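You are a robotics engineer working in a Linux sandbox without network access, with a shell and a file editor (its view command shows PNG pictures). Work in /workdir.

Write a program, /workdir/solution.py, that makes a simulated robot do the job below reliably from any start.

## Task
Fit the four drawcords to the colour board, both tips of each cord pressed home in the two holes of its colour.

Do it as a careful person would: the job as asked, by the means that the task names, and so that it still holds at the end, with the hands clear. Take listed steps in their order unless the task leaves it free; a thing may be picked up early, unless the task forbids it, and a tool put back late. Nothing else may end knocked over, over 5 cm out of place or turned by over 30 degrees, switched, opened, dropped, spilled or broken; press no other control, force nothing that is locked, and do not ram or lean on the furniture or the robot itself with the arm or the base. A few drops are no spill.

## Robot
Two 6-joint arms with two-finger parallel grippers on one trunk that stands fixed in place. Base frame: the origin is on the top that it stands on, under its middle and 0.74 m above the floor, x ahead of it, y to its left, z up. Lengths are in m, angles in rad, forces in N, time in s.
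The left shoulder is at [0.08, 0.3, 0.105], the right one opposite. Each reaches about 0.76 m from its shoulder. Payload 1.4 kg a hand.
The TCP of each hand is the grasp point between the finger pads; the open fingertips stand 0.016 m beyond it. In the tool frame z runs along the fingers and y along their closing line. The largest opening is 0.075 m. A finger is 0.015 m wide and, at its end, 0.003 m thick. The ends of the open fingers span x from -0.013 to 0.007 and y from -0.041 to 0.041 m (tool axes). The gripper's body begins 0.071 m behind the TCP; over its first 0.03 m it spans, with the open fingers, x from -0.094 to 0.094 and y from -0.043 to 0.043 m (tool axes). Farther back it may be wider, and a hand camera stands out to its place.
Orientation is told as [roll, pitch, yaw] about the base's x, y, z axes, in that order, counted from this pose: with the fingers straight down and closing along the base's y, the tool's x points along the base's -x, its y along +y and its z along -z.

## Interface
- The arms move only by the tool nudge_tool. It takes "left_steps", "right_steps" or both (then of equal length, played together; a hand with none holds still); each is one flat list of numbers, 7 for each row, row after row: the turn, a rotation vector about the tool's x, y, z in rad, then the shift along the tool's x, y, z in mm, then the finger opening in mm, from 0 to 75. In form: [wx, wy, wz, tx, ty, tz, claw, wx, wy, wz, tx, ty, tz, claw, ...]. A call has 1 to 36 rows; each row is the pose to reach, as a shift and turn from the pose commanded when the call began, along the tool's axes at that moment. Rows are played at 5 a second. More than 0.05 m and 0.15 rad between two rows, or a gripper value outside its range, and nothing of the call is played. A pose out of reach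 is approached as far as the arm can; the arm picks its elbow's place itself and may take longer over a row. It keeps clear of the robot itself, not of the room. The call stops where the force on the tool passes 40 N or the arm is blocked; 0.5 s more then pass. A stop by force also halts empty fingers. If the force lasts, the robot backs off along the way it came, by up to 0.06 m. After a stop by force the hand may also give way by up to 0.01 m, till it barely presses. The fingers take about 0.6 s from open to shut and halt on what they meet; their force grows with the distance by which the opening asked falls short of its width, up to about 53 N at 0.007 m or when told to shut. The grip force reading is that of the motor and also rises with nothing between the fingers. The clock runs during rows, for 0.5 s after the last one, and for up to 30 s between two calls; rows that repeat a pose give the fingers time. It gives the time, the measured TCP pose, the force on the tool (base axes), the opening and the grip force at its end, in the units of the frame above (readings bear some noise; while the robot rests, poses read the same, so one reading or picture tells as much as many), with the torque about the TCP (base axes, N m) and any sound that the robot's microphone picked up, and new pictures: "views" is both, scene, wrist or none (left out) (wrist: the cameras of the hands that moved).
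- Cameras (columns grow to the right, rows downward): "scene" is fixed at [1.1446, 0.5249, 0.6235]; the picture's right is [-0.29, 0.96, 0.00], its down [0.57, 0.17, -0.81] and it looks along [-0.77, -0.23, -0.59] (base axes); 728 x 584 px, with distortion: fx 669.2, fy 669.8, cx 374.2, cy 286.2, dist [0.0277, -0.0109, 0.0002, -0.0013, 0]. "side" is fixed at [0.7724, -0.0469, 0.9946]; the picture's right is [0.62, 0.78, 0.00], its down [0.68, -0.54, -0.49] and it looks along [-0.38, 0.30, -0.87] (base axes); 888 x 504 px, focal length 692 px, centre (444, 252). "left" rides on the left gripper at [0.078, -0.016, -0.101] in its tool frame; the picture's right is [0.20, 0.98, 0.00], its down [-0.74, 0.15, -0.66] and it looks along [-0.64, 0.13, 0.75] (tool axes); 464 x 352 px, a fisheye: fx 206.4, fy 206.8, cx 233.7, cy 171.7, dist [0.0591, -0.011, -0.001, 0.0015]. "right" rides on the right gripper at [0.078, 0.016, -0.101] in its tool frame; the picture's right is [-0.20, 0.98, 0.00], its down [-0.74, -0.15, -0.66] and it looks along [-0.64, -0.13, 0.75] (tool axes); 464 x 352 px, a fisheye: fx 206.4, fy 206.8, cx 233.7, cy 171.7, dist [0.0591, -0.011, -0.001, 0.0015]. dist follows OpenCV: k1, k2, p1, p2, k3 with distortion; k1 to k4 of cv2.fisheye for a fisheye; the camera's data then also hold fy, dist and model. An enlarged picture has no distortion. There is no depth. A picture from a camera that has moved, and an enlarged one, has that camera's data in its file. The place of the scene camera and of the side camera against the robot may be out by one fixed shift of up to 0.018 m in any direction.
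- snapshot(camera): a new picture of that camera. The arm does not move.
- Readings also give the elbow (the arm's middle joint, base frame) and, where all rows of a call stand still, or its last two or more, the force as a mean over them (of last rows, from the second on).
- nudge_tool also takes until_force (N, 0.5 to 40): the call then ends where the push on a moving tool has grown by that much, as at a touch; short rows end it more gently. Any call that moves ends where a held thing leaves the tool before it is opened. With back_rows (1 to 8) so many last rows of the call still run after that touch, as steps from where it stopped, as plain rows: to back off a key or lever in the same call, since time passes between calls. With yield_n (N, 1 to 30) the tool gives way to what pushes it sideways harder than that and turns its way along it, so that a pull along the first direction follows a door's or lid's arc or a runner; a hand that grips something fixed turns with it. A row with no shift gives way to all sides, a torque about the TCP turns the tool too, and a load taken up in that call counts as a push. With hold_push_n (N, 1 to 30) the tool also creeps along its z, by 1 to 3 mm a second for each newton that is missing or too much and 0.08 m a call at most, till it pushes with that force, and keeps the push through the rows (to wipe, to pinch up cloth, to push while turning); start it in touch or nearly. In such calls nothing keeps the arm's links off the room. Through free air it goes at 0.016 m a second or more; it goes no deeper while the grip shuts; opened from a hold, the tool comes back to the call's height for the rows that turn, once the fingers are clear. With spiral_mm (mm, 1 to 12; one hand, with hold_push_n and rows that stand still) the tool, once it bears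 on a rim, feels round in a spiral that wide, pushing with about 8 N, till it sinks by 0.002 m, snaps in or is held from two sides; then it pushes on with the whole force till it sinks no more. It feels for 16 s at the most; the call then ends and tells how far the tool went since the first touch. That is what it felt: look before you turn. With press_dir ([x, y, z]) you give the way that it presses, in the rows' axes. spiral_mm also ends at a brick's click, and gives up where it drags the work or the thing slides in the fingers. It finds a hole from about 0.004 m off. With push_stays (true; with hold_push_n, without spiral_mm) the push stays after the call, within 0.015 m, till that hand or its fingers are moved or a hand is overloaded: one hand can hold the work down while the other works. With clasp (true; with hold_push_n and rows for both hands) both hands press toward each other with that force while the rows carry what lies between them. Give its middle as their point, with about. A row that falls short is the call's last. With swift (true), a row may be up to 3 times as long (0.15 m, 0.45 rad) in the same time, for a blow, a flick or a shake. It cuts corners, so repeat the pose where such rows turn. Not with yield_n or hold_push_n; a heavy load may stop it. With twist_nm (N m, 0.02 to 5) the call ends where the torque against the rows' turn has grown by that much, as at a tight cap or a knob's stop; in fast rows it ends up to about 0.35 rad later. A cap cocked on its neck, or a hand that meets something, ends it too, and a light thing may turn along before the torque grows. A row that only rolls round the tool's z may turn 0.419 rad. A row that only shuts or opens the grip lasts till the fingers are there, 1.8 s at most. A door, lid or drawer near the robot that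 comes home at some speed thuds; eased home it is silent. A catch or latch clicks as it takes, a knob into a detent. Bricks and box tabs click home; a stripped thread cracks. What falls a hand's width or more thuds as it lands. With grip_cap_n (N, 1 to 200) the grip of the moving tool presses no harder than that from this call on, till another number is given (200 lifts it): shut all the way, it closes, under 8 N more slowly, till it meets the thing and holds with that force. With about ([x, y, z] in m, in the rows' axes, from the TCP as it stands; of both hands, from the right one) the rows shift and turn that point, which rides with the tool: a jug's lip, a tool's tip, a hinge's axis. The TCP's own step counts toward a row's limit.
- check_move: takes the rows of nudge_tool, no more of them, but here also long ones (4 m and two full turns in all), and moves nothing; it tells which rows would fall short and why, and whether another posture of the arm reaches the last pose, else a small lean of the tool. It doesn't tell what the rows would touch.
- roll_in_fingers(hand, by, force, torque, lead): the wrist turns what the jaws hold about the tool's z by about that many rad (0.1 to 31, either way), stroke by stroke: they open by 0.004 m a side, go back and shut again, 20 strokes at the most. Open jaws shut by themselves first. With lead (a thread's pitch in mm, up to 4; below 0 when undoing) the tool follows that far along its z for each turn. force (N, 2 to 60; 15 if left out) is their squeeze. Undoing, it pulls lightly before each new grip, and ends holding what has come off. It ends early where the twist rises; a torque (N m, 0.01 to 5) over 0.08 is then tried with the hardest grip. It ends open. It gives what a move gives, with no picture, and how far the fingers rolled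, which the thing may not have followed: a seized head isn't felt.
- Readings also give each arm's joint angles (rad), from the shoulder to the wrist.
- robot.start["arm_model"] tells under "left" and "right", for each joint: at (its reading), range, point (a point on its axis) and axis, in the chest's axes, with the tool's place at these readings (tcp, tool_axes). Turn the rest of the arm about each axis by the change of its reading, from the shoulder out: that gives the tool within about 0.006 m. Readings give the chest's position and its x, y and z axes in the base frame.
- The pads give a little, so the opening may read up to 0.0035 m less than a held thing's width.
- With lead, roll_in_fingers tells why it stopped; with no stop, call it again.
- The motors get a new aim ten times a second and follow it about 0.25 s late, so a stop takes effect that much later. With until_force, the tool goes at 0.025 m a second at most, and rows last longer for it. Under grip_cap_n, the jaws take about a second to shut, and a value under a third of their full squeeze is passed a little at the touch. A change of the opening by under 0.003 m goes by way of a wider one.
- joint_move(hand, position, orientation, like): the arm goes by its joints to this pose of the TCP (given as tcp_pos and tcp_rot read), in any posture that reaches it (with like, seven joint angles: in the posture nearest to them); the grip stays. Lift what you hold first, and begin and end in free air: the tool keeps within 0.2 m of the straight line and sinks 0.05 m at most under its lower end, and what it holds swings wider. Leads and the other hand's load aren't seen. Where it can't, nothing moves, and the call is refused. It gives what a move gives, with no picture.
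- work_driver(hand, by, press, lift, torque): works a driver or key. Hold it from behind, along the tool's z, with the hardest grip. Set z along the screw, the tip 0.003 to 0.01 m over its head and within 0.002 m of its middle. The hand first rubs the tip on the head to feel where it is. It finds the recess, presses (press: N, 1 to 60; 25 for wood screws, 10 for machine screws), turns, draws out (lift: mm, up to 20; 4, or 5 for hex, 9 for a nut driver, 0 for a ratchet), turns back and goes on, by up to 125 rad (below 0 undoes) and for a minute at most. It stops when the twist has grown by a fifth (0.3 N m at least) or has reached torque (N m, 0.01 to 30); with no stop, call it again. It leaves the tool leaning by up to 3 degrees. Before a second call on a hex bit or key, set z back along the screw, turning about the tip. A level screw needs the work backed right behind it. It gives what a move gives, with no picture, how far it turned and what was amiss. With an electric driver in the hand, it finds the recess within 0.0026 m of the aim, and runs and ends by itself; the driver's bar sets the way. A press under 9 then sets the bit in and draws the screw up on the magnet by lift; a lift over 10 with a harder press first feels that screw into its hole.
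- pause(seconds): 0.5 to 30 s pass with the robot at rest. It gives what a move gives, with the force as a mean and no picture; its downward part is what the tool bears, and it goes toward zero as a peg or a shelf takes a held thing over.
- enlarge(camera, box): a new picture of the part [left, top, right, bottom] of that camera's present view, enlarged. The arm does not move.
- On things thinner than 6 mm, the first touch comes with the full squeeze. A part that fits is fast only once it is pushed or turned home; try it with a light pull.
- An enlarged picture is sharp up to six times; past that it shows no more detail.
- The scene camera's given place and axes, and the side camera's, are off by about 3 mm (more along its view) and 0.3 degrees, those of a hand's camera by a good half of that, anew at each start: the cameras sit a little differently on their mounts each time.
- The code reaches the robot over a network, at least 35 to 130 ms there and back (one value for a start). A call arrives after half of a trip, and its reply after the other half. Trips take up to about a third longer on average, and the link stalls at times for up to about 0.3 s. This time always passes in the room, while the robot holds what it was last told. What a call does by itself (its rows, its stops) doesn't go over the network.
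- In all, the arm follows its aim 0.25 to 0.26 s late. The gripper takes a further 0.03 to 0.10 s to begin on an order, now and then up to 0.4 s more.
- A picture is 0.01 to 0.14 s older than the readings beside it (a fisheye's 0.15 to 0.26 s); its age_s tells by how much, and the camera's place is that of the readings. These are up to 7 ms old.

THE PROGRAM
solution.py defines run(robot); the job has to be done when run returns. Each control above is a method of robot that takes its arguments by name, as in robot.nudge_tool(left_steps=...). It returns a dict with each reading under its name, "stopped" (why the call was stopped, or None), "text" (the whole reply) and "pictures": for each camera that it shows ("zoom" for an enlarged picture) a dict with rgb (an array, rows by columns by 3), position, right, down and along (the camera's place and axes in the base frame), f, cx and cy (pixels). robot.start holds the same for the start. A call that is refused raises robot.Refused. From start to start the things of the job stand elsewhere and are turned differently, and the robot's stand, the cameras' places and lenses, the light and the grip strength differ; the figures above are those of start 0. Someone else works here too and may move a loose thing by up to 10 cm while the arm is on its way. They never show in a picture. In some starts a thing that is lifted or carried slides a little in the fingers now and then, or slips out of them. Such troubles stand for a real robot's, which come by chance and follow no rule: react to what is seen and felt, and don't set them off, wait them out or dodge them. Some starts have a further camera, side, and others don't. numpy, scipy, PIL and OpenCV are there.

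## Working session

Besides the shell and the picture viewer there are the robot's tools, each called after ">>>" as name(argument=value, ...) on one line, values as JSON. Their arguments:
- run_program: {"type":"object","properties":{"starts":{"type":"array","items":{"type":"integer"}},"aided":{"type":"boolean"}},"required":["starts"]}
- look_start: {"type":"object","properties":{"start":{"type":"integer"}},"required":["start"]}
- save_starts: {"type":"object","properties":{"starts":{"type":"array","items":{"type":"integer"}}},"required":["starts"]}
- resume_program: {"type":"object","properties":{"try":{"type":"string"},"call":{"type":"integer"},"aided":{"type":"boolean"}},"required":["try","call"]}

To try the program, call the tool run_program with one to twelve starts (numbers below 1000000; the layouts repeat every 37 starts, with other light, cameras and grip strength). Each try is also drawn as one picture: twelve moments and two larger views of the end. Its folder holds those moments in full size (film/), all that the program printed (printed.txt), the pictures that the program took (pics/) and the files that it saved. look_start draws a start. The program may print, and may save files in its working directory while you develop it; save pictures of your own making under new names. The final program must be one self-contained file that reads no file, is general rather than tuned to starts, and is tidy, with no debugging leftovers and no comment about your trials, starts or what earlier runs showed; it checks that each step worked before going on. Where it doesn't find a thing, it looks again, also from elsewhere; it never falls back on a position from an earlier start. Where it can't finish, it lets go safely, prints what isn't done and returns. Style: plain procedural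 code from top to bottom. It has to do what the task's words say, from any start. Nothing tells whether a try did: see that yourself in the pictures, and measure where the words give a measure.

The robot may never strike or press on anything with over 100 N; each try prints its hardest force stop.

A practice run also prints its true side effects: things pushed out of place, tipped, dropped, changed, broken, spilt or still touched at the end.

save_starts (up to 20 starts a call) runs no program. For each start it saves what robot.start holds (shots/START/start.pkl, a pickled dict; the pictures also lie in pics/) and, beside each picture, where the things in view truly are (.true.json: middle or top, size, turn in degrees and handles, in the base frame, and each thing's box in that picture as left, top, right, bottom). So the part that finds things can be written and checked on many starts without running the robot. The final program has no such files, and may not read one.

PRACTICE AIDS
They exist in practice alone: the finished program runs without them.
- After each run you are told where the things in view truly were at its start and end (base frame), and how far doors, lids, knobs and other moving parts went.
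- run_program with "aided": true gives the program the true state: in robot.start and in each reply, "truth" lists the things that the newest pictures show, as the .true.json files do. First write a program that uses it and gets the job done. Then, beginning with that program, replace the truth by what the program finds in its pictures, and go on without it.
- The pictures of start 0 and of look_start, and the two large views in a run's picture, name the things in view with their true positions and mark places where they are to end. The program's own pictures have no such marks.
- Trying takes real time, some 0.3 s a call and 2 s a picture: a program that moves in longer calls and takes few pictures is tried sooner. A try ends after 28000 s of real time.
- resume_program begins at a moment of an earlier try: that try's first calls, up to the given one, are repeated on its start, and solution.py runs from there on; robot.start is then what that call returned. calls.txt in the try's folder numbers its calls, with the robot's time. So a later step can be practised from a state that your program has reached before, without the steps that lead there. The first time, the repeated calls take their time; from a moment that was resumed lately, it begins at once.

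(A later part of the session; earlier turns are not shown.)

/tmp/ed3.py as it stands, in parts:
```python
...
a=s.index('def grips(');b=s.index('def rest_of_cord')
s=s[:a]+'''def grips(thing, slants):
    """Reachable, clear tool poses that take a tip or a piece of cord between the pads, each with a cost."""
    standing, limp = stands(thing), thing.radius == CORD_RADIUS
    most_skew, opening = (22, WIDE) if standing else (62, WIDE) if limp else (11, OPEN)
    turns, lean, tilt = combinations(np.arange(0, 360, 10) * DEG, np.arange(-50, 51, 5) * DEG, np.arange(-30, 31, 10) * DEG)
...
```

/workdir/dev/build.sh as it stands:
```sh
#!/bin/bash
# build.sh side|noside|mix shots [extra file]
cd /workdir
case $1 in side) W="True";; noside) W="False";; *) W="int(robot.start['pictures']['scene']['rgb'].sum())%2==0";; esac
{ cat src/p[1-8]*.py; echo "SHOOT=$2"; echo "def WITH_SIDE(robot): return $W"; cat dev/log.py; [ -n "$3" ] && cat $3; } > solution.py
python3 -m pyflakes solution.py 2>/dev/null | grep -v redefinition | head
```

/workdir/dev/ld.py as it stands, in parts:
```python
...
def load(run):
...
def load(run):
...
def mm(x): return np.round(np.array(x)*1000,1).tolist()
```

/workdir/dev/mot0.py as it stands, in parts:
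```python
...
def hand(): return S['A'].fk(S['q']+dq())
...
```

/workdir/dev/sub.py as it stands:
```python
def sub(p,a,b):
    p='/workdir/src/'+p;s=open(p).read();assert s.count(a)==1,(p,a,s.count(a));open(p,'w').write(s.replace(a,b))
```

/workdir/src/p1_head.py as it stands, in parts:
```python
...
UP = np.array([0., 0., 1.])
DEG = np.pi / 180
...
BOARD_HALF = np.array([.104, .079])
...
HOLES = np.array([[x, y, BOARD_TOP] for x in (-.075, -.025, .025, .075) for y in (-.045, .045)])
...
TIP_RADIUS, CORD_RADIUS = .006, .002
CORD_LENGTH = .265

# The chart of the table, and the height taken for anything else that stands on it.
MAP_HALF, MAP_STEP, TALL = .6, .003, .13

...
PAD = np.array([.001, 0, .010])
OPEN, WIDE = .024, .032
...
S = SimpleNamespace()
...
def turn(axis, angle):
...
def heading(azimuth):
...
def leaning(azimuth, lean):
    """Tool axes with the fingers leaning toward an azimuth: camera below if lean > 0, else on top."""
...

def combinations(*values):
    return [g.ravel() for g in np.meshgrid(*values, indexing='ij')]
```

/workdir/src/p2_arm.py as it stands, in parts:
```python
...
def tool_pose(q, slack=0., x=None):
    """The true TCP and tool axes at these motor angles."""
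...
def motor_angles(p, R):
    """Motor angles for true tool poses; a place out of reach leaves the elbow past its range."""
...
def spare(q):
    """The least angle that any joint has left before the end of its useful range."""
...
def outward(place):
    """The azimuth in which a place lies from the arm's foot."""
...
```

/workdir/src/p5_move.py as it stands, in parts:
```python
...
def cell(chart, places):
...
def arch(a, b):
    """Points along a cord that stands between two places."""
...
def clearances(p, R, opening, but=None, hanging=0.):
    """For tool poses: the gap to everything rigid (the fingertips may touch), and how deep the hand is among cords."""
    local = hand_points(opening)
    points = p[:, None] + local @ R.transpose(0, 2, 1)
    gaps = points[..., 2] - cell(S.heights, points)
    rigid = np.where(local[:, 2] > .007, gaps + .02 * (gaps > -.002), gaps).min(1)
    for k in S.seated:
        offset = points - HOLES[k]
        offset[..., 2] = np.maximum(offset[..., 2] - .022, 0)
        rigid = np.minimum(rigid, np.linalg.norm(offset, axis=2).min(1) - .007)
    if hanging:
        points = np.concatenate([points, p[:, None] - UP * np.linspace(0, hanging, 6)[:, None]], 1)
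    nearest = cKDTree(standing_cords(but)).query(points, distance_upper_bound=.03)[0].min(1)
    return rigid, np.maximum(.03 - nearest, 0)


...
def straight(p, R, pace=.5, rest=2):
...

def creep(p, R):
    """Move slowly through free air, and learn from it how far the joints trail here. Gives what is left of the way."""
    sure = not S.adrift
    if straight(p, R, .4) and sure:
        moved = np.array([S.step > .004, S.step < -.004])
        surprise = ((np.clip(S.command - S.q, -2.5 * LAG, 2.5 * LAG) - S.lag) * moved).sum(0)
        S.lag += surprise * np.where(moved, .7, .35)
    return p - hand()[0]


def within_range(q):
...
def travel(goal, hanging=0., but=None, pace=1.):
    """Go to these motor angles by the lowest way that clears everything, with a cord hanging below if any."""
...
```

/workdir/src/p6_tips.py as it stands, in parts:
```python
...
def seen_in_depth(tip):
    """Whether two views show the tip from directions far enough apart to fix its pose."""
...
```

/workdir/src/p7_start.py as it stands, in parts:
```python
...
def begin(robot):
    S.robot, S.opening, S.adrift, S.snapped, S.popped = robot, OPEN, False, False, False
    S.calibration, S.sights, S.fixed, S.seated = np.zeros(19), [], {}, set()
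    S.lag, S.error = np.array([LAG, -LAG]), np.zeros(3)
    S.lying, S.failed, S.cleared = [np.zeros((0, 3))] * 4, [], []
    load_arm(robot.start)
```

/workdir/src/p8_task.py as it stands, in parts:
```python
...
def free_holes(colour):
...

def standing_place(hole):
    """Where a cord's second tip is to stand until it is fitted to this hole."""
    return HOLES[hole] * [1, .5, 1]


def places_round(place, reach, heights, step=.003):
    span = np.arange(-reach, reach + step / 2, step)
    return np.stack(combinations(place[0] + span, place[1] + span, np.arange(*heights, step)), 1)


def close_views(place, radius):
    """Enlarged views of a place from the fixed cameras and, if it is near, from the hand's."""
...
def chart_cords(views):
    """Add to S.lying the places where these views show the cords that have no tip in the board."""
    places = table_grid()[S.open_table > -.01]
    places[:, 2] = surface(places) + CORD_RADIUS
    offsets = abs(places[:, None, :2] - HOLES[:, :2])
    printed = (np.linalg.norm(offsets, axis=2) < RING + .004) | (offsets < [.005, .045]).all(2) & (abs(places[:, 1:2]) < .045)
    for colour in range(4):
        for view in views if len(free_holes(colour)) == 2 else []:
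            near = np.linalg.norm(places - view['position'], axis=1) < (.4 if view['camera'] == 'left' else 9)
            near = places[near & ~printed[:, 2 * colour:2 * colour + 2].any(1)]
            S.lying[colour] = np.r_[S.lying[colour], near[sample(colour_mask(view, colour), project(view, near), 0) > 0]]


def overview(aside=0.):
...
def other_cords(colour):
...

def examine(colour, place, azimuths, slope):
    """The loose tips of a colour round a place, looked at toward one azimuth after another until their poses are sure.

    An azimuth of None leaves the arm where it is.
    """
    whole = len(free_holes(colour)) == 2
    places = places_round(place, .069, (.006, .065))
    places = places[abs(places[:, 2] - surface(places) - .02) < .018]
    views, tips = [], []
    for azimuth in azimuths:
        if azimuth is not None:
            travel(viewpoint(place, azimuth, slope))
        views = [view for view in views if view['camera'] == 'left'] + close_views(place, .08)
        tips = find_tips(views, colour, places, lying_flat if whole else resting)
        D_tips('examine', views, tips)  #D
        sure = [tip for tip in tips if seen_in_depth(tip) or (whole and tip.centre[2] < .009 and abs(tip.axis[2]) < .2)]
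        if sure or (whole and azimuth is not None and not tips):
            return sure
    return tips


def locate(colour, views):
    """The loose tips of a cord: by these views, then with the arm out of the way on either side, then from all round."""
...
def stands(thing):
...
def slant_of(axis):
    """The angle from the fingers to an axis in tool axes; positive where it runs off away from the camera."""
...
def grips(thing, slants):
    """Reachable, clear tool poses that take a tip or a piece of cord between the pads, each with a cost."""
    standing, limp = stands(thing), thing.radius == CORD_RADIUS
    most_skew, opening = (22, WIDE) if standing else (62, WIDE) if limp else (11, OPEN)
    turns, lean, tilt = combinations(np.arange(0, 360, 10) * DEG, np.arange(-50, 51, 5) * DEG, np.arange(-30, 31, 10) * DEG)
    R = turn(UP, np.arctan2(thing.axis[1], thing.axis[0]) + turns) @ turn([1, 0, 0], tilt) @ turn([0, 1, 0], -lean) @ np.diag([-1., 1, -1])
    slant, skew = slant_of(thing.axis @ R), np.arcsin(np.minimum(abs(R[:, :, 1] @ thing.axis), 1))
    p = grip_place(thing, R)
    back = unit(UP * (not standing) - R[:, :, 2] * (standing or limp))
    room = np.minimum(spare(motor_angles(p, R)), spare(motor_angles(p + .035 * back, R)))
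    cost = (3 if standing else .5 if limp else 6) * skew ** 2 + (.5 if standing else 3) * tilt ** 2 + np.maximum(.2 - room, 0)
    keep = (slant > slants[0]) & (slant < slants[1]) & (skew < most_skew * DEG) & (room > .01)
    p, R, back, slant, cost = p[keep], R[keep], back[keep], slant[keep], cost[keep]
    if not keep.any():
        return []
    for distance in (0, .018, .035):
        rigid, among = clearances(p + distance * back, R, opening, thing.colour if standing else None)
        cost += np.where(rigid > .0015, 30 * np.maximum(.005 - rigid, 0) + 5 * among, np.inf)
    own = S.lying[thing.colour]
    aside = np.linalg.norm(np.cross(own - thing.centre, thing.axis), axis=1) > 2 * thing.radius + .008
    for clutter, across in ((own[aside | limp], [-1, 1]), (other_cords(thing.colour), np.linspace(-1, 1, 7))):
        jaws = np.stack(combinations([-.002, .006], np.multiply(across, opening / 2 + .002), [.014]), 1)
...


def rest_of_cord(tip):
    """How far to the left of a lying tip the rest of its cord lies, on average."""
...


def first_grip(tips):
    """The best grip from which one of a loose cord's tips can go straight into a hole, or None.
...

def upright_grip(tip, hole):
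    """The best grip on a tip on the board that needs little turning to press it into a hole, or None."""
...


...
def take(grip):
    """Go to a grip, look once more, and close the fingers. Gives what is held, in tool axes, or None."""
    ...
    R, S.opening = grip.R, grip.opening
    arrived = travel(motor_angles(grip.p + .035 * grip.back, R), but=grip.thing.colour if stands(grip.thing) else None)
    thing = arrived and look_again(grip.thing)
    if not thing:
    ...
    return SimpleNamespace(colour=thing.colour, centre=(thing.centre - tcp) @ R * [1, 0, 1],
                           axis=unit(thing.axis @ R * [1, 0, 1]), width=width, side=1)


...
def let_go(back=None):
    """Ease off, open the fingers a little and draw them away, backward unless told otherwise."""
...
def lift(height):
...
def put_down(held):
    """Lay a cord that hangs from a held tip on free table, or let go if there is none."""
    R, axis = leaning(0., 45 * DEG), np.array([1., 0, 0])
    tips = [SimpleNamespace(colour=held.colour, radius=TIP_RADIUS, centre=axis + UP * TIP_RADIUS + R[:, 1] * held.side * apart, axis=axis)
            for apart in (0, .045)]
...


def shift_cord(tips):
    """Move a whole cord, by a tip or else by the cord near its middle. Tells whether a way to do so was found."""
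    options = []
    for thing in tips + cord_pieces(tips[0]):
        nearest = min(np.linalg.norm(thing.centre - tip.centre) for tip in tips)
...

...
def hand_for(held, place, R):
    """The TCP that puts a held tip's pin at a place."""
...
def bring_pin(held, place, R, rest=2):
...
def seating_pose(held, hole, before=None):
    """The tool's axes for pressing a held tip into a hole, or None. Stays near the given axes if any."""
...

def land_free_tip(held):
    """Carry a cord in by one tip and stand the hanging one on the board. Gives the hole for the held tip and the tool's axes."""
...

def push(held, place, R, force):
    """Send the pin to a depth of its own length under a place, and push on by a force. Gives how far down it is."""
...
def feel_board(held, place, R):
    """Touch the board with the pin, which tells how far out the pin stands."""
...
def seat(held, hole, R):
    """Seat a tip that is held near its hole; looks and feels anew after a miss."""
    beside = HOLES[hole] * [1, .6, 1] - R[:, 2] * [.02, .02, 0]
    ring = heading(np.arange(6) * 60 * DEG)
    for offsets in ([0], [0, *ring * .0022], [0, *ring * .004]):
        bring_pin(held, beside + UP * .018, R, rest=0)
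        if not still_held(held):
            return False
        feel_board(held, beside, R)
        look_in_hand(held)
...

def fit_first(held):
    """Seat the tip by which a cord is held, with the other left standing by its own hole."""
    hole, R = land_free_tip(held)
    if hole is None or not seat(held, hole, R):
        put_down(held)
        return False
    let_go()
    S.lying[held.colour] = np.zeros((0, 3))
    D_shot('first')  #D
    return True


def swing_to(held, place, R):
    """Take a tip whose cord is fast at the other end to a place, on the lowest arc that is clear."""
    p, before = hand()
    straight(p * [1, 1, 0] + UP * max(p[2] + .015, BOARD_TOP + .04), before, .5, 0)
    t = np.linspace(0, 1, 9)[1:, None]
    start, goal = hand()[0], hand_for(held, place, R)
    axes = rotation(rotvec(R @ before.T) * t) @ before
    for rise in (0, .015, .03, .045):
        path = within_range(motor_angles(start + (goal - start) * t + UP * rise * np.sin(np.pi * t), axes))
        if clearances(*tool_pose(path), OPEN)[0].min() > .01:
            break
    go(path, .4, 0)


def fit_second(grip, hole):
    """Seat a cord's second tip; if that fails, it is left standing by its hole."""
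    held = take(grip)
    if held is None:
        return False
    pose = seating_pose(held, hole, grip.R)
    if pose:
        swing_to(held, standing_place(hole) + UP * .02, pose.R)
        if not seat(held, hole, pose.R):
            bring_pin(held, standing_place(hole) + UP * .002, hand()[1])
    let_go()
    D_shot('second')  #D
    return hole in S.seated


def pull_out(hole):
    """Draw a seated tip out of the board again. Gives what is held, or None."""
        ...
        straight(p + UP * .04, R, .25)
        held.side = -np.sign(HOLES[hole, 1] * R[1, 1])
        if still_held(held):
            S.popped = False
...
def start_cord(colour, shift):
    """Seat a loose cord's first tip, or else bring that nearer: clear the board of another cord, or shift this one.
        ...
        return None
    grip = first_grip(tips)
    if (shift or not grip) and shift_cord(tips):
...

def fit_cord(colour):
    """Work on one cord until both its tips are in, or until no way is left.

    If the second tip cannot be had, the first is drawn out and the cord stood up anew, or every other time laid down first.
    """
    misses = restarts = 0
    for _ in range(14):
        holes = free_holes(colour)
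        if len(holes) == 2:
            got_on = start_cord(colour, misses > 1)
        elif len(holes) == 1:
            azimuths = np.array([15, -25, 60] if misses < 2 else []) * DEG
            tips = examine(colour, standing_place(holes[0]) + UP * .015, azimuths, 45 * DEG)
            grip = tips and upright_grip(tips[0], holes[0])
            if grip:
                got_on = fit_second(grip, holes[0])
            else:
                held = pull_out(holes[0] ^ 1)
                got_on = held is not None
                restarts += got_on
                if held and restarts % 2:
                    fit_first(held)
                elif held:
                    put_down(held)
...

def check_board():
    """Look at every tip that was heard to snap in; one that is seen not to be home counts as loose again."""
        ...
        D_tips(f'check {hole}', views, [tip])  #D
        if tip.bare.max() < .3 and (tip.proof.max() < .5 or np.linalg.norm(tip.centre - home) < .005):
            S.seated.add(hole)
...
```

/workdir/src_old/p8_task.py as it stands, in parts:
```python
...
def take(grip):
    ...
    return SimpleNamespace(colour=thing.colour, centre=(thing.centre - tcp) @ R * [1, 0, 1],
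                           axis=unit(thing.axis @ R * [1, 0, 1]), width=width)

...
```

View /workdir/viz/m1.png

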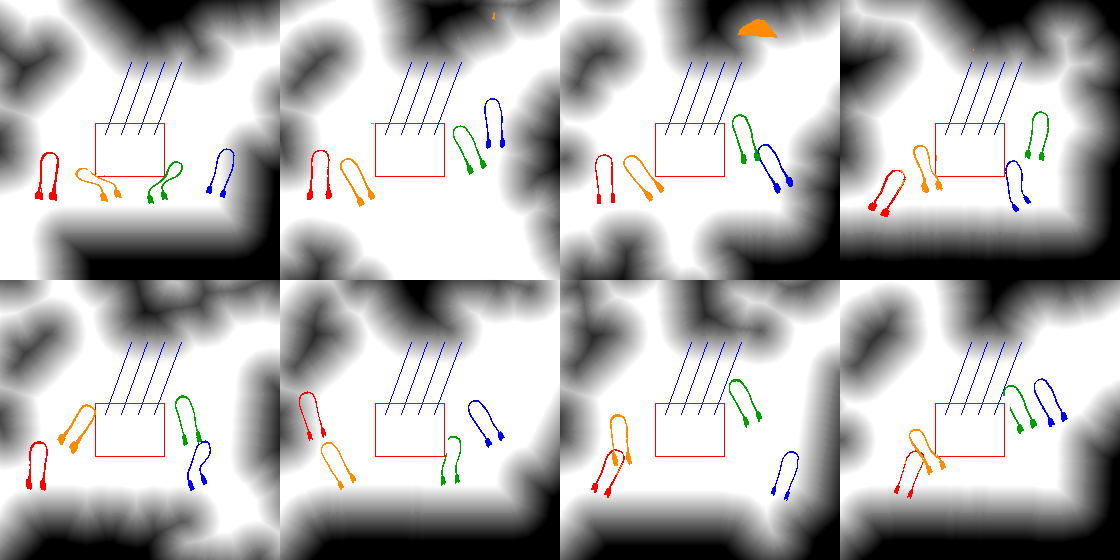

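```bash
cd /workdir; rm -rf src_old; cp -r src src_old; cat > /tmp/ed.py <<'E'
exec(open('/workdir/dev/sub.py').read())
import re
def cut(p,a,b,new):
    p='/workdir/src/'+p;s=open(p).read();i=s.index(a);j=s.index(b,i) if b else len(s);open(p,'w').write(s[:i]+new+s[j:])
sub('p1_head.py',"CORD_LENGTH = .265\n","CORD_LENGTH = .265\n# How far from its seated tip a cord's other tip is laid to wait, and the height from which a held cord hangs free.\nLANE, HANGING = .215, .23\n")
sub('p1_head.py','''def combinations(''','''def laying(azimuth, slant):
    """Tool axes that lay a tip, held at this slant, flat with its pin toward an azimuth."""
    return turn(UP, azimuth + np.pi * (slant < 0)) @ turn([0, 1, 0], slant - np.copysign(np.pi / 2, slant)) @ np.diag([-1., 1, -1])


def bow(start, corner, end):
    """Places along a curve that sets out toward a corner and comes in from it."""
    t = np.linspace(0, 1, 11)[1:, None]
    return (1 - t) ** 2 * start + 2 * t * (1 - t) * corner + t ** 2 * end


def combinations(''')
sub('p5_move.py','''    for colour in range(4):
        ends = [HOLES[k] + UP * .02 for k in (2 * colour, 2 * colour + 1) if k in S.seated]
        if ends and colour != but:
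            points.append(arch(ends[0], ends[1] if len(ends) == 2 else ends[0] * [1, .3, 1]))
''','''    for k in S.seated:
        other = HOLES[k ^ 1] if k ^ 1 in S.seated else HOLES[k] + [.04, .08, 0]
        if k // 2 != but:
            points.append(arch(HOLES[k] + UP * .02, other + UP * .02))
''')
sub('p5_move.py','''def creep(p, R):''','''def glide(places, goal, pace=.5):
    """Take the TCP through places while the wrist's joints turn evenly to their angles in a goal."""
    q = np.linspace(S.q, goal, len(places) + 1)[1:]
    for _ in range(20):
        q[:, :3] = (q[:, :3] + motor_angles(places, tool_pose(q)[1])[:, :3]) / 2
    return go(within_range(q), pace, 0)


def creep(p, R):''')
sub('p5_move.py','''    options = []
    for level in''','''    routes += [np.array([[x, a[1], a[2]], [x, b[1], b[2]]]) for x in (-.15, -.07, .21)]
    options = []
    for level in''')
sub('p7_start.py',"S.lying, S.failed, S.cleared = [np.zeros((0, 3))] * 4, [], []","S.lying, S.failed, S.cleared = [np.zeros((0, 3))] * 4, [], []")
P='p8_task.py'
cut(P,'def standing_place','def places_round','''def lane(colour):
    """The free direction from a colour's inner hole in which its cord can lie until the second tip is taken."""
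    hole, azimuths = HOLES[2 * colour + 1] * [1, 1, 0], np.arange(30, 81, 5) * DEG
    patch = np.stack(combinations(np.arange(.1, LANE + .02, .012), [-.02, 0, .02], [0]), 1)
    patch = hole + patch @ turn(UP, azimuths).transpose(0, 2, 1)
    cost = (azimuths - 62 * DEG) ** 2 + 10 * np.maximum(.03 - cell(S.open_table, patch).min(1), 0)
    cost += 10 * np.maximum(.025 - cKDTree(other_cords(colour)).query(patch)[0].min(1), 0)
    return azimuths[cost.argmin()]


''')
cut(P,'def rest_of_cord','def upright_grip','''def seating_grip(tips):
    """The best grip from which one of these tips can go straight into a hole, or None."""
    options = [grip for tip in tips for grip in grips(tip, (17 * DEG, 44 * DEG))]
    for grip in options:
        grip.cost += 4 * (grip.slant - 32 * DEG) ** 2
    return min((grip for grip in options if grip.cost < 1.5), key=lambda grip: grip.cost, default=None)


''')
sub(P,"rigid, among = clearances(p + distance * back, R, opening, thing.colour if standing else None)","rigid, among = clearances(p + distance * back, R, opening, thing.colour)")
sub(P,"but=grip.thing.colour if stands(grip.thing) else None)","but=grip.thing.colour if stands(grip.thing) else None)")
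sub(P,", width=width, side=1)",", width=width)")
sub(P,"R[:, 1] * held.side * apart","R[:, 1] * apart")
sub(P,"        held.side = -np.sign(HOLES[hole, 1] * R[1, 1])\n","")
cut(P,'def land_free_tip','def push(','''def over_hole(held, hole, R):
    """The TCP that holds a tip over the board beside a hole."""
    return hand_for(held, HOLES[hole] * [1, .6, 1] - R[:, 2] * [.02, .02, 0] + UP * .018, R)


def draw_in(held, hole, R):
    """Let a held cord's other tip down at the far end of its lane, and lay the cord from there to its inner hole."""
    landing = HOLES[hole] * [1, 1, 0] + (LANE + .005) * heading(lane(held.colour))
    azimuth = outward(landing) - 10 * DEG
    start = landing + .05 * heading(azimuth) + UP * HANGING
    lift(HANGING)
    travel(within_range(motor_angles(start, leaning(azimuth, 50 * DEG))), HANGING, pace=.7)
    D_shot('hanging', landing * .6 + UP * .09, .2)  #D
    if still_held(held):
        lift(HANGING - .04)
        end = over_hole(held, hole, R) + UP * .01
        glide(bow(hand()[0], (.25 * landing + .75 * end) * [1, 1.3, 0] + UP * .16, end), motor_angles(end, R))
    return still_held(held)


''')
sub(P,'''    beside = HOLES[hole] * [1, .6, 1] - R[:, 2] * [.02, .02, 0]
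    ring''','''    ring''')
sub(P,'''        bring_pin(held, beside + UP * .018, R, rest=0)
''','''        straight(over_hole(held, hole, R), R, .4, 0)
''')
sub(P,"feel_board(held, beside, R)","feel_board(held, beside_hole(hole, R), R)")
sub(P,'''def over_hole(held, hole, R):
    """The TCP that holds a tip over the board beside a hole."""
    return hand_for(held, HOLES[hole] * [1, .6, 1] - R[:, 2] * [.02, .02, 0] + UP * .018, R)
''','''def beside_hole(hole, R):
    return HOLES[hole] * [1, .7, 1] - R[:, 2] * [.02, .02, 0]


def over_hole(held, hole, R):
    """The TCP that holds a tip over the board beside a hole."""
    return hand_for(held, beside_hole(hole, R) + UP * .018, R)
''')
cut(P,'def fit_first','def pull_out','''def fit_first(held):
    """Seat the tip by which a cord is held in its inner hole, with the other left lying in its lane."""
    hole = 2 * held.colour + 1
    pose = seating_pose(held, hole)
    if not (pose and draw_in(held, hole, pose.R) and seat(held, hole, pose.R)):
        put_down(held)
        return False
    let_go()
    S.lying[held.colour] = np.zeros((0, 3))
    D_shot('first', HOLES[hole] + [.05, .08, .02], .17)  #D
    return True


def swing_to(held, p, R):
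    """Take a tip whose cord is fast at the other end to a pose, by way of the air over that end if it has far to go or turn."""
    fast = HOLES[free_holes(held.colour)[0] ^ 1]
    start, goal = hand()[0], within_range(motor_angles(p, R))
    if np.linalg.norm(p - start) < .13 and abs(goal - S.q)[5] < 1.2 and min(p[1], start[1]) > BOARD_HALF[1]:
        glide(bow(start, (start + p) / 2 + UP * .06, p), goal)
        return
    top = fast + [0, .01, .16]
    above = motor_angles(top, leaning(outward(top) + 25 * DEG, 45 * DEG))
    glide(bow(start, np.r_[start[:2], top[2] - .015], top), np.r_[above[:5], (2 * S.q[5] + goal[5]) / 3])
    D_shot('top', top - UP * .07, .15)  #D
    glide(np.linspace(top, top, 5), np.r_[above[:5], (S.q[5] + 3 * goal[5]) / 4])
    D_shot('rolled', top - UP * .07, .15)  #D
    glide(bow(top, np.r_[p[:2], top[2] - .03], p), goal)


def resting_pose(colour, centre, axis):
    """The tool's pose that lays a tip, held so, at the end of its lane, with a cost; or None."""
    direction, slant = lane(colour), slant_of(axis)
    azimuths = direction + np.arange(-50, 21, 10) * DEG
    R = laying(azimuths, slant)
    p = HOLES[2 * colour + 1] * [1, 1, 0] + LANE * heading(direction) + UP * (TIP_RADIUS + .002) - R @ centre
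    room = np.minimum(spare(motor_angles(p, R)), spare(motor_angles(p + UP * .04, R)))
    rigid, among = clearances(p + UP * .002, R, OPEN, colour)
    cost = (azimuths - direction + .1) ** 2 + 3 * np.maximum(.15 - room, 0) + 100 * np.maximum(.003 - rigid, 0) + 5 * among
    cost[(room < 0) | (rigid < -.005)] = np.inf
    i = cost.argmin()
    return SimpleNamespace(p=p[i], R=R[i], cost=cost[i]) if np.isfinite(cost[i]) else None


def lay_in_lane(held):
    """Lay a cord's second tip flat at the end of its lane, and let go."""
    pose = still_held(held) and resting_pose(held.colour, held.centre, held.axis)
    if pose:
        swing_to(held, pose.p + UP * .015, pose.R)
        straight(pose.p, pose.R, .3)
    let_go(UP if pose else None)
    D_shot('in lane', HOLES[2 * held.colour + 1] + [.05, .08, .02], .17)  #D
    return bool(pose)


def moving_grip(tips):
    """The best grip by which a cord's second tip can be laid in its lane, or None."""
    options = [grip for tip in tips for slants in ((40 * DEG, 130 * DEG), (-125 * DEG, -55 * DEG)) for grip in grips(tip, slants)]
    options = sorted(options, key=lambda grip: grip.cost + .3 * abs(abs(grip.slant) - 75 * DEG))[:30]
    for grip in options:
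        pose = resting_pose(grip.thing.colour, (grip.thing.centre - grip.p) @ grip.R, grip.thing.axis @ grip.R)
        grip.cost += .3 * abs(abs(grip.slant) - 75 * DEG) + (pose.cost if pose else np.inf)
    return min((grip for grip in options if grip.cost < 3), key=lambda grip: grip.cost, default=None)


def fit_second(held, hole):
    """Seat a cord's second tip; if that fails, it is laid back in its lane."""
    pose = seating_pose(held, hole)
    if pose:
        swing_to(held, over_hole(held, hole, pose.R), pose.R)
    if not (pose and seat(held, hole, pose.R)):
        lay_in_lane(held)
        return False
    let_go()
    D_shot('second')  #D
    return True


''')
sub(P,"grip = first_grip(tips)","grip = seating_grip(tips)")
sub(P,'''    if held is None:
        return False
    held.side = 1 if rest_of_cord(grip.thing) * np.cross(UP, grip.thing.axis) @ grip.R[:, 1] > 0 else -1
    return fit_first(held)
''','''    return bool(held) and fit_first(held)


def finish_cord(colour, hole, shift):
    """Seat a cord's second tip, or else lay it where it is easier to grip.

    Tells whether it got on; None if there is no way to.
    """
    direction = lane(colour)
    place = HOLES[hole ^ 1] * [1, 1, 0] + .165 * heading(direction)
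    tips = examine(colour, place, direction + np.array([-60, 10, -110]) * DEG, 25 * DEG, .084) or locate(colour, overview())
    grip = seating_grip(tips[:1])
    other = (shift or not grip) and moving_grip(tips[:1])
    if not (other or grip):
        return None
    held = take(other or grip)
    S.failed.append(((other or grip).p, (other or grip).R))
    return bool(held) and (lay_in_lane(held) if other else fit_second(held, hole))
''')
cut(P,'def fit_cord','def check_board','''def fit_cord(colour):
    """Work on one cord until both its tips are in, or until no way is left.

    If the second tip cannot be had, the first is drawn out and the cord laid out anew.
    """
    misses = 0
    for _ in range(14):
        holes = free_holes(colour)
        if not holes:
            return
        if len(holes) == 2:
            got_on = start_cord(colour, misses > 1)
            if got_on is None:
                return
        else:
            got_on = finish_cord(colour, holes[0], misses > 1) if misses < 4 else None
            if got_on is None:
                held = pull_out(holes[0] ^ 1)
                got_on = bool(held) and fit_first(held)
        misses = 0 if got_on else misses + 1


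''')
sub(P,"def examine(colour, place, azimuths, slope):","def examine(colour, place, azimuths, slope, reach=.069):")
sub(P,"places = places_round(place, .069, (.006, .065))","places = places_round(place, reach, (.006, .065))")
sub(P,"close_views(place, .08)","close_views(place, reach + .01)")
sub(P,"sure = [tip for tip in tips if seen_in_depth(tip) or (whole and tip.centre[2] < .009 and abs(tip.axis[2]) < .2)]\n        if sure or (whole and azimuth is not None and not tips):","sure = [tip for tip in tips if seen_in_depth(tip) or (whole and tip.centre[2] < .009 and abs(tip.axis[2]) < .2)]\n        if sure or (azimuth is not None and not tips):")
sub(P,"if tip.bare.max() < .3 and (tip.proof.max() < .5 or np.linalg.norm(tip.centre - home) < .005):","if tip.bare.max() < .12 and tip.proof.max() > .2 and np.linalg.norm(tip.centre - home) < .005:")
E
python3 /tmp/ed.py && cat > dev/r3.py <<'E'
exec(open('/workdir/dev/ld.py').read())
D=load('020_start0');S.seated=set();S.failed=[];S.error=np.zeros(3);S.opening=.011;S.lying=D['states'][0]['lying'];S.slack=0
def D_shot(*a): pass
def D_say(*a): print(*a)
def go(w,pace=1,rest=0):
    w=np.array(w);p,R=tool_pose(w);r,a=clearances(p,R,.011,c)
    print('  go',len(w),mm(p[len(w)//2]),mm(p[-1]),'spare %.2f rigid %.0f among %.0f'%(spare(w).min(),r.min()*1e3,a.max()*1e3),np.round(w[-1],2));S.q=w[-1];return True
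_g=glide
def glide(places,goal,pace=.5):
    _g(places,goal,pace);print('     end error',mm(hand()[0]-places[-1]))
def still_held(h): return True
for c in (3,2,1,0):
    s=38*DEG;axis=np.array([-np.sin(s),0,np.cos(s)]);held=SimpleNamespace(colour=c,centre=PAD+.008*axis,axis=axis,width=.011)
    print(c,'lane',lane(c)/DEG)
    S.q=motor_angles(np.array([-.07,-.14,.015]),leaning(-80*DEG,50*DEG))
    pose=seating_pose(held,2*c+1);print(np.round(pose.R[:,2],2));draw_in(held,2*c+1,pose.R);S.seated.add(2*c+1);S.lying[c]=np.zeros((0,3))
    for d in (.15,.17,.19,.21):
        tip=SimpleNamespace(colour=c,radius=TIP_RADIUS,centre=HOLES[2*c+1]*[1,1,0]+d*heading(lane(c))+UP*.006,axis=heading(lane(c)))
        g=seating_grip([tip]);t=time.time();m=moving_grip([tip]);print(d,g and (round(g.cost,2),round(g.slant/DEG)),m and (round(m.cost,2),round(m.slant/DEG)),round(time.time()-t,2))
    S.q=motor_angles(g.p,g.R);pose=seating_pose(held,2*c);print(np.round(pose.R[:,2],2));swing_to(held,over_hole(held,2*c,pose.R),pose.R);S.seated.add(2*c)
E
python3 dev/r3.py
```

```text
3 lane 59.99999999999999
[ 0.47  0.4  -0.79]
  go 11 [-70.0, -140.0, 132.3] [-70.0, -140.0, 230.0] spare 0.50 rigid 4 among 0 [ 0.15  0.2   1.39  0.82  1.23 -0.4 ]
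  go 3 [169.6, 57.5, 232.9] [233.0, 212.8, 230.0] spare 0.00 rigid 202 among 0 [-0.73  0.53  0.94  0.9   1.44 -0.21]
  go 3 [233.0, 212.6, 203.4] [233.0, 212.6, 190.0] spare 0.00 rigid 181 among 0 [-0.73  0.48  1.19  0.7   1.44 -0.21]
  go 10 [102.9, 86.6, 136.5] [60.2, 19.1, 81.3] spare 0.08 rigid 43 among 0 [ 0.11  0.62  1.44  1.18  2.24 -1.64]
     end error [-0.0, -0.1, -0.0]
0.15 None (np.float64(0.1), -70) 0.13
0.17 (np.float64(0.31), 40) (np.float64(0.09), -60) 0.12
0.19 (np.float64(0.26), 40) (np.float64(0.09), -60) 0.12
0.21 (np.float64(0.26), 40) (np.float64(0.13), -60) 0.22
[ 0.53  0.31 -0.79]
  go 10 [137.9, 156.0, 148.0] [75.0, 55.0, 182.0] spare 0.24 rigid 35 among 0 [-0.2   0.14  1.6   0.78  1.95  0.35]
     end error [-0.0, 0.0, -0.0]
  go 5 [75.0, 55.0, 182.0] [75.0, 55.0, 182.0] spare 0.56 rigid 112 among 0 [-0.07  0.15  1.68  0.78  1.95 -1.22]
     end error [0.0, -0.0, 0.0]
  go 10 [61.0, -25.8, 127.7] [58.3, -41.2, 71.3] spare 0.29 rigid 33 among 0 [ 0.19  0.7   1.34  1.12  2.24 -1.75]
     end error [-0.0, -0.1, -0.0]
2 lane 59.99999999999999
[ 0.53  0.31 -0.79]
  go 11 [-70.0, -140.0, 132.3] [-70.0, -140.0, 230.0] spare 0.50 rigid 4 among 0 [ 0.15  0.2   1.39  0.82  1.23 -0.4 ]
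  go 3 [-78.3, 181.1, 230.1] [183.1, 214.9, 230.0] spare 0.00 rigid 217 among 0 [-0.73  0.29  1.29  0.79  1.43 -0.21]
  go 3 [183.1, 214.8, 203.3] [183.1, 214.7, 190.0] spare 0.00 rigid 177 among 0 [-0.73  0.26  1.48  0.62  1.43 -0.21]
  go 10 [51.5, 89.2, 136.5] [8.3, 21.8, 81.3] spare 0.09 rigid 43 among 0 [ 0.21  0.39  1.79  1.    2.24 -1.73]
     end error [-0.0, -0.1, -0.0]
0.15 None (np.float64(0.31), 50) 0.16
0.17 None (np.float64(0.14), -75) 0.17
0.19 None (np.float64(0.07), -65) 0.19
0.21 (np.float64(0.26), 40) (np.float64(0.08), -65) 0.13
[ 0.56  0.26 -0.79]
  go 10 [86.5, 156.8, 148.0] [25.0, 55.0, 182.0] spare 0.26 rigid 35 among 0 [-0.09 -0.01  1.76  0.77  1.96  0.04]
     end error [-0.0, 0.0, 0.0]
  go 5 [25.0, 55.0, 182.0] [25.0, 55.0, 182.0] spare 0.56 rigid 112 among 0 [ 0.02 -0.02  1.86  0.77  1.96 -1.29]
     end error [0.0, -0.0, 0.0]
  go 10 [10.3, -24.6, 127.7] [7.5, -39.7, 71.3] spare 0.30 rigid 33 among 0 [ 0.29  0.55  1.6   1.03  2.24 -1.74]
     end error [-0.0, -0.1, -0.0]
1 lane 55.0
[ 0.56  0.26 -0.79]
  go 11 [-70.0, -140.0, 132.3] [-70.0, -140.0, 230.0] spare 0.50 rigid 4 among 0 [ 0.15  0.2   1.39  0.82  1.23 -0.4 ]
  go 3 [-77.9, 181.3, 230.1] [149.7, 212.9, 230.0] spare 0.00 rigid 159 among 0 [-0.73  0.15  1.46  0.76  1.43 -0.21]
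  go 3 [149.7, 212.9, 203.3] [149.7, 212.9, 190.0] spare 0.01 rigid 119 among 0 [-0.73  0.13  1.64  0.59  1.43 -0.21]
  go 10 [5.5, 88.5, 136.5] [-42.5, 23.3, 81.3] spare 0.11 rigid 46 among 0 [ 0.33  0.26  1.97  0.98  2.24 -1.68]
     end error [-0.0, -0.1, -0.0]
0.15 None (np.float64(0.32), 50) 0.15
0.17 None (np.float64(0.27), -70) 0.14
0.19 None (np.float64(0.14), -70) 0.14
0.21 None (np.float64(0.11), 55) 0.13Traceback (most recent call last):
  File "/workdir/dev/r3.py", line 20, in <module>
    S.q=motor_angles(g.p,g.R);pose=seating_pose(held,2*c);print(np.round(pose.R[:,2],2));swing_to(held,over_hole(held,2*c,pose.R),pose.R);S.seated.add(2*c)
                     ^^^
AttributeError: 'NoneType' object has no attribute 'p'
```

```bash
cd /workdir; cat > /tmp/ed.py <<'E'
exec(open('/workdir/dev/sub.py').read())
P='p8_task.py'
sub(P,"cost = (azimuths - 62 * DEG) ** 2 + 10 * np.maximum(.03 - cell(S.open_table, patch).min(1), 0)","cost = (azimuths - 68 * DEG) ** 2 + 10 * np.maximum(.02 - cell(S.open_table, patch).min(1), 0)")
sub(P,"np.arange(.1, LANE + .02, .012)","np.arange(.1, LANE + .01, .012)")
sub(P,"cost = (azimuths - direction + .1) ** 2 +","cost = (azimuths - direction + .45) ** 2 +")
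sub('p1_head.py',"LANE, HANGING = .215, .23","LANE, HANGING = .21, .23")
E
python3 /tmp/ed.py; sed -i 's/S.q=motor_angles(g.p,g.R);pose/g=g or m;S.q=motor_angles(g.p,g.R);pose/' dev/r3.py; python3 dev/r3.py | grep -v "go \|end err"; cat > dev/e12.py <<'E'
CAP=420
E
dev/build.sh mix 1 dev/e12.py
```

```text
3 lane 70.0
[ 0.47  0.4  -0.79]
0.15 None (np.float64(0.14), 50) 0.07
0.17 None (np.float64(0.14), 50) 0.07
0.19 (np.float64(0.45), 40) (np.float64(0.14), 50) 0.07
0.21 (np.float64(0.08), 40) (np.float64(0.15), -60) 0.07
[ 0.53  0.31 -0.79]
2 lane 70.0
[ 0.53  0.31 -0.79]
0.15 None (np.float64(0.35), -70) 0.08
0.17 None (np.float64(0.21), -70) 0.08
0.19 None (np.float64(0.13), -65) 0.08
0.21 (np.float64(0.26), 40) (np.float64(0.15), -60) 0.06
[ 0.56  0.26 -0.79]
1 lane 70.0
[ 0.56  0.26 -0.79]
0.15 None (np.float64(0.31), -70) 0.09
0.17 None (np.float64(0.17), -70) 0.09
0.19 None (np.float64(0.13), -65) 0.09
0.21 (np.float64(0.26), 40) (np.float64(0.15), -60) 0.07
[ 0.58  0.21 -0.79]
0 lane 70.0
[ 0.59  0.16 -0.79]
0.15 None (np.float64(0.31), -70) 0.09
0.17 None (np.float64(0.17), -70) 0.09
0.19 None (np.float64(0.13), -65) 0.09
0.21 (np.float64(0.26), 40) (np.float64(0.11), 55) 0.08
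[ 0.61  0.11 -0.79]
```

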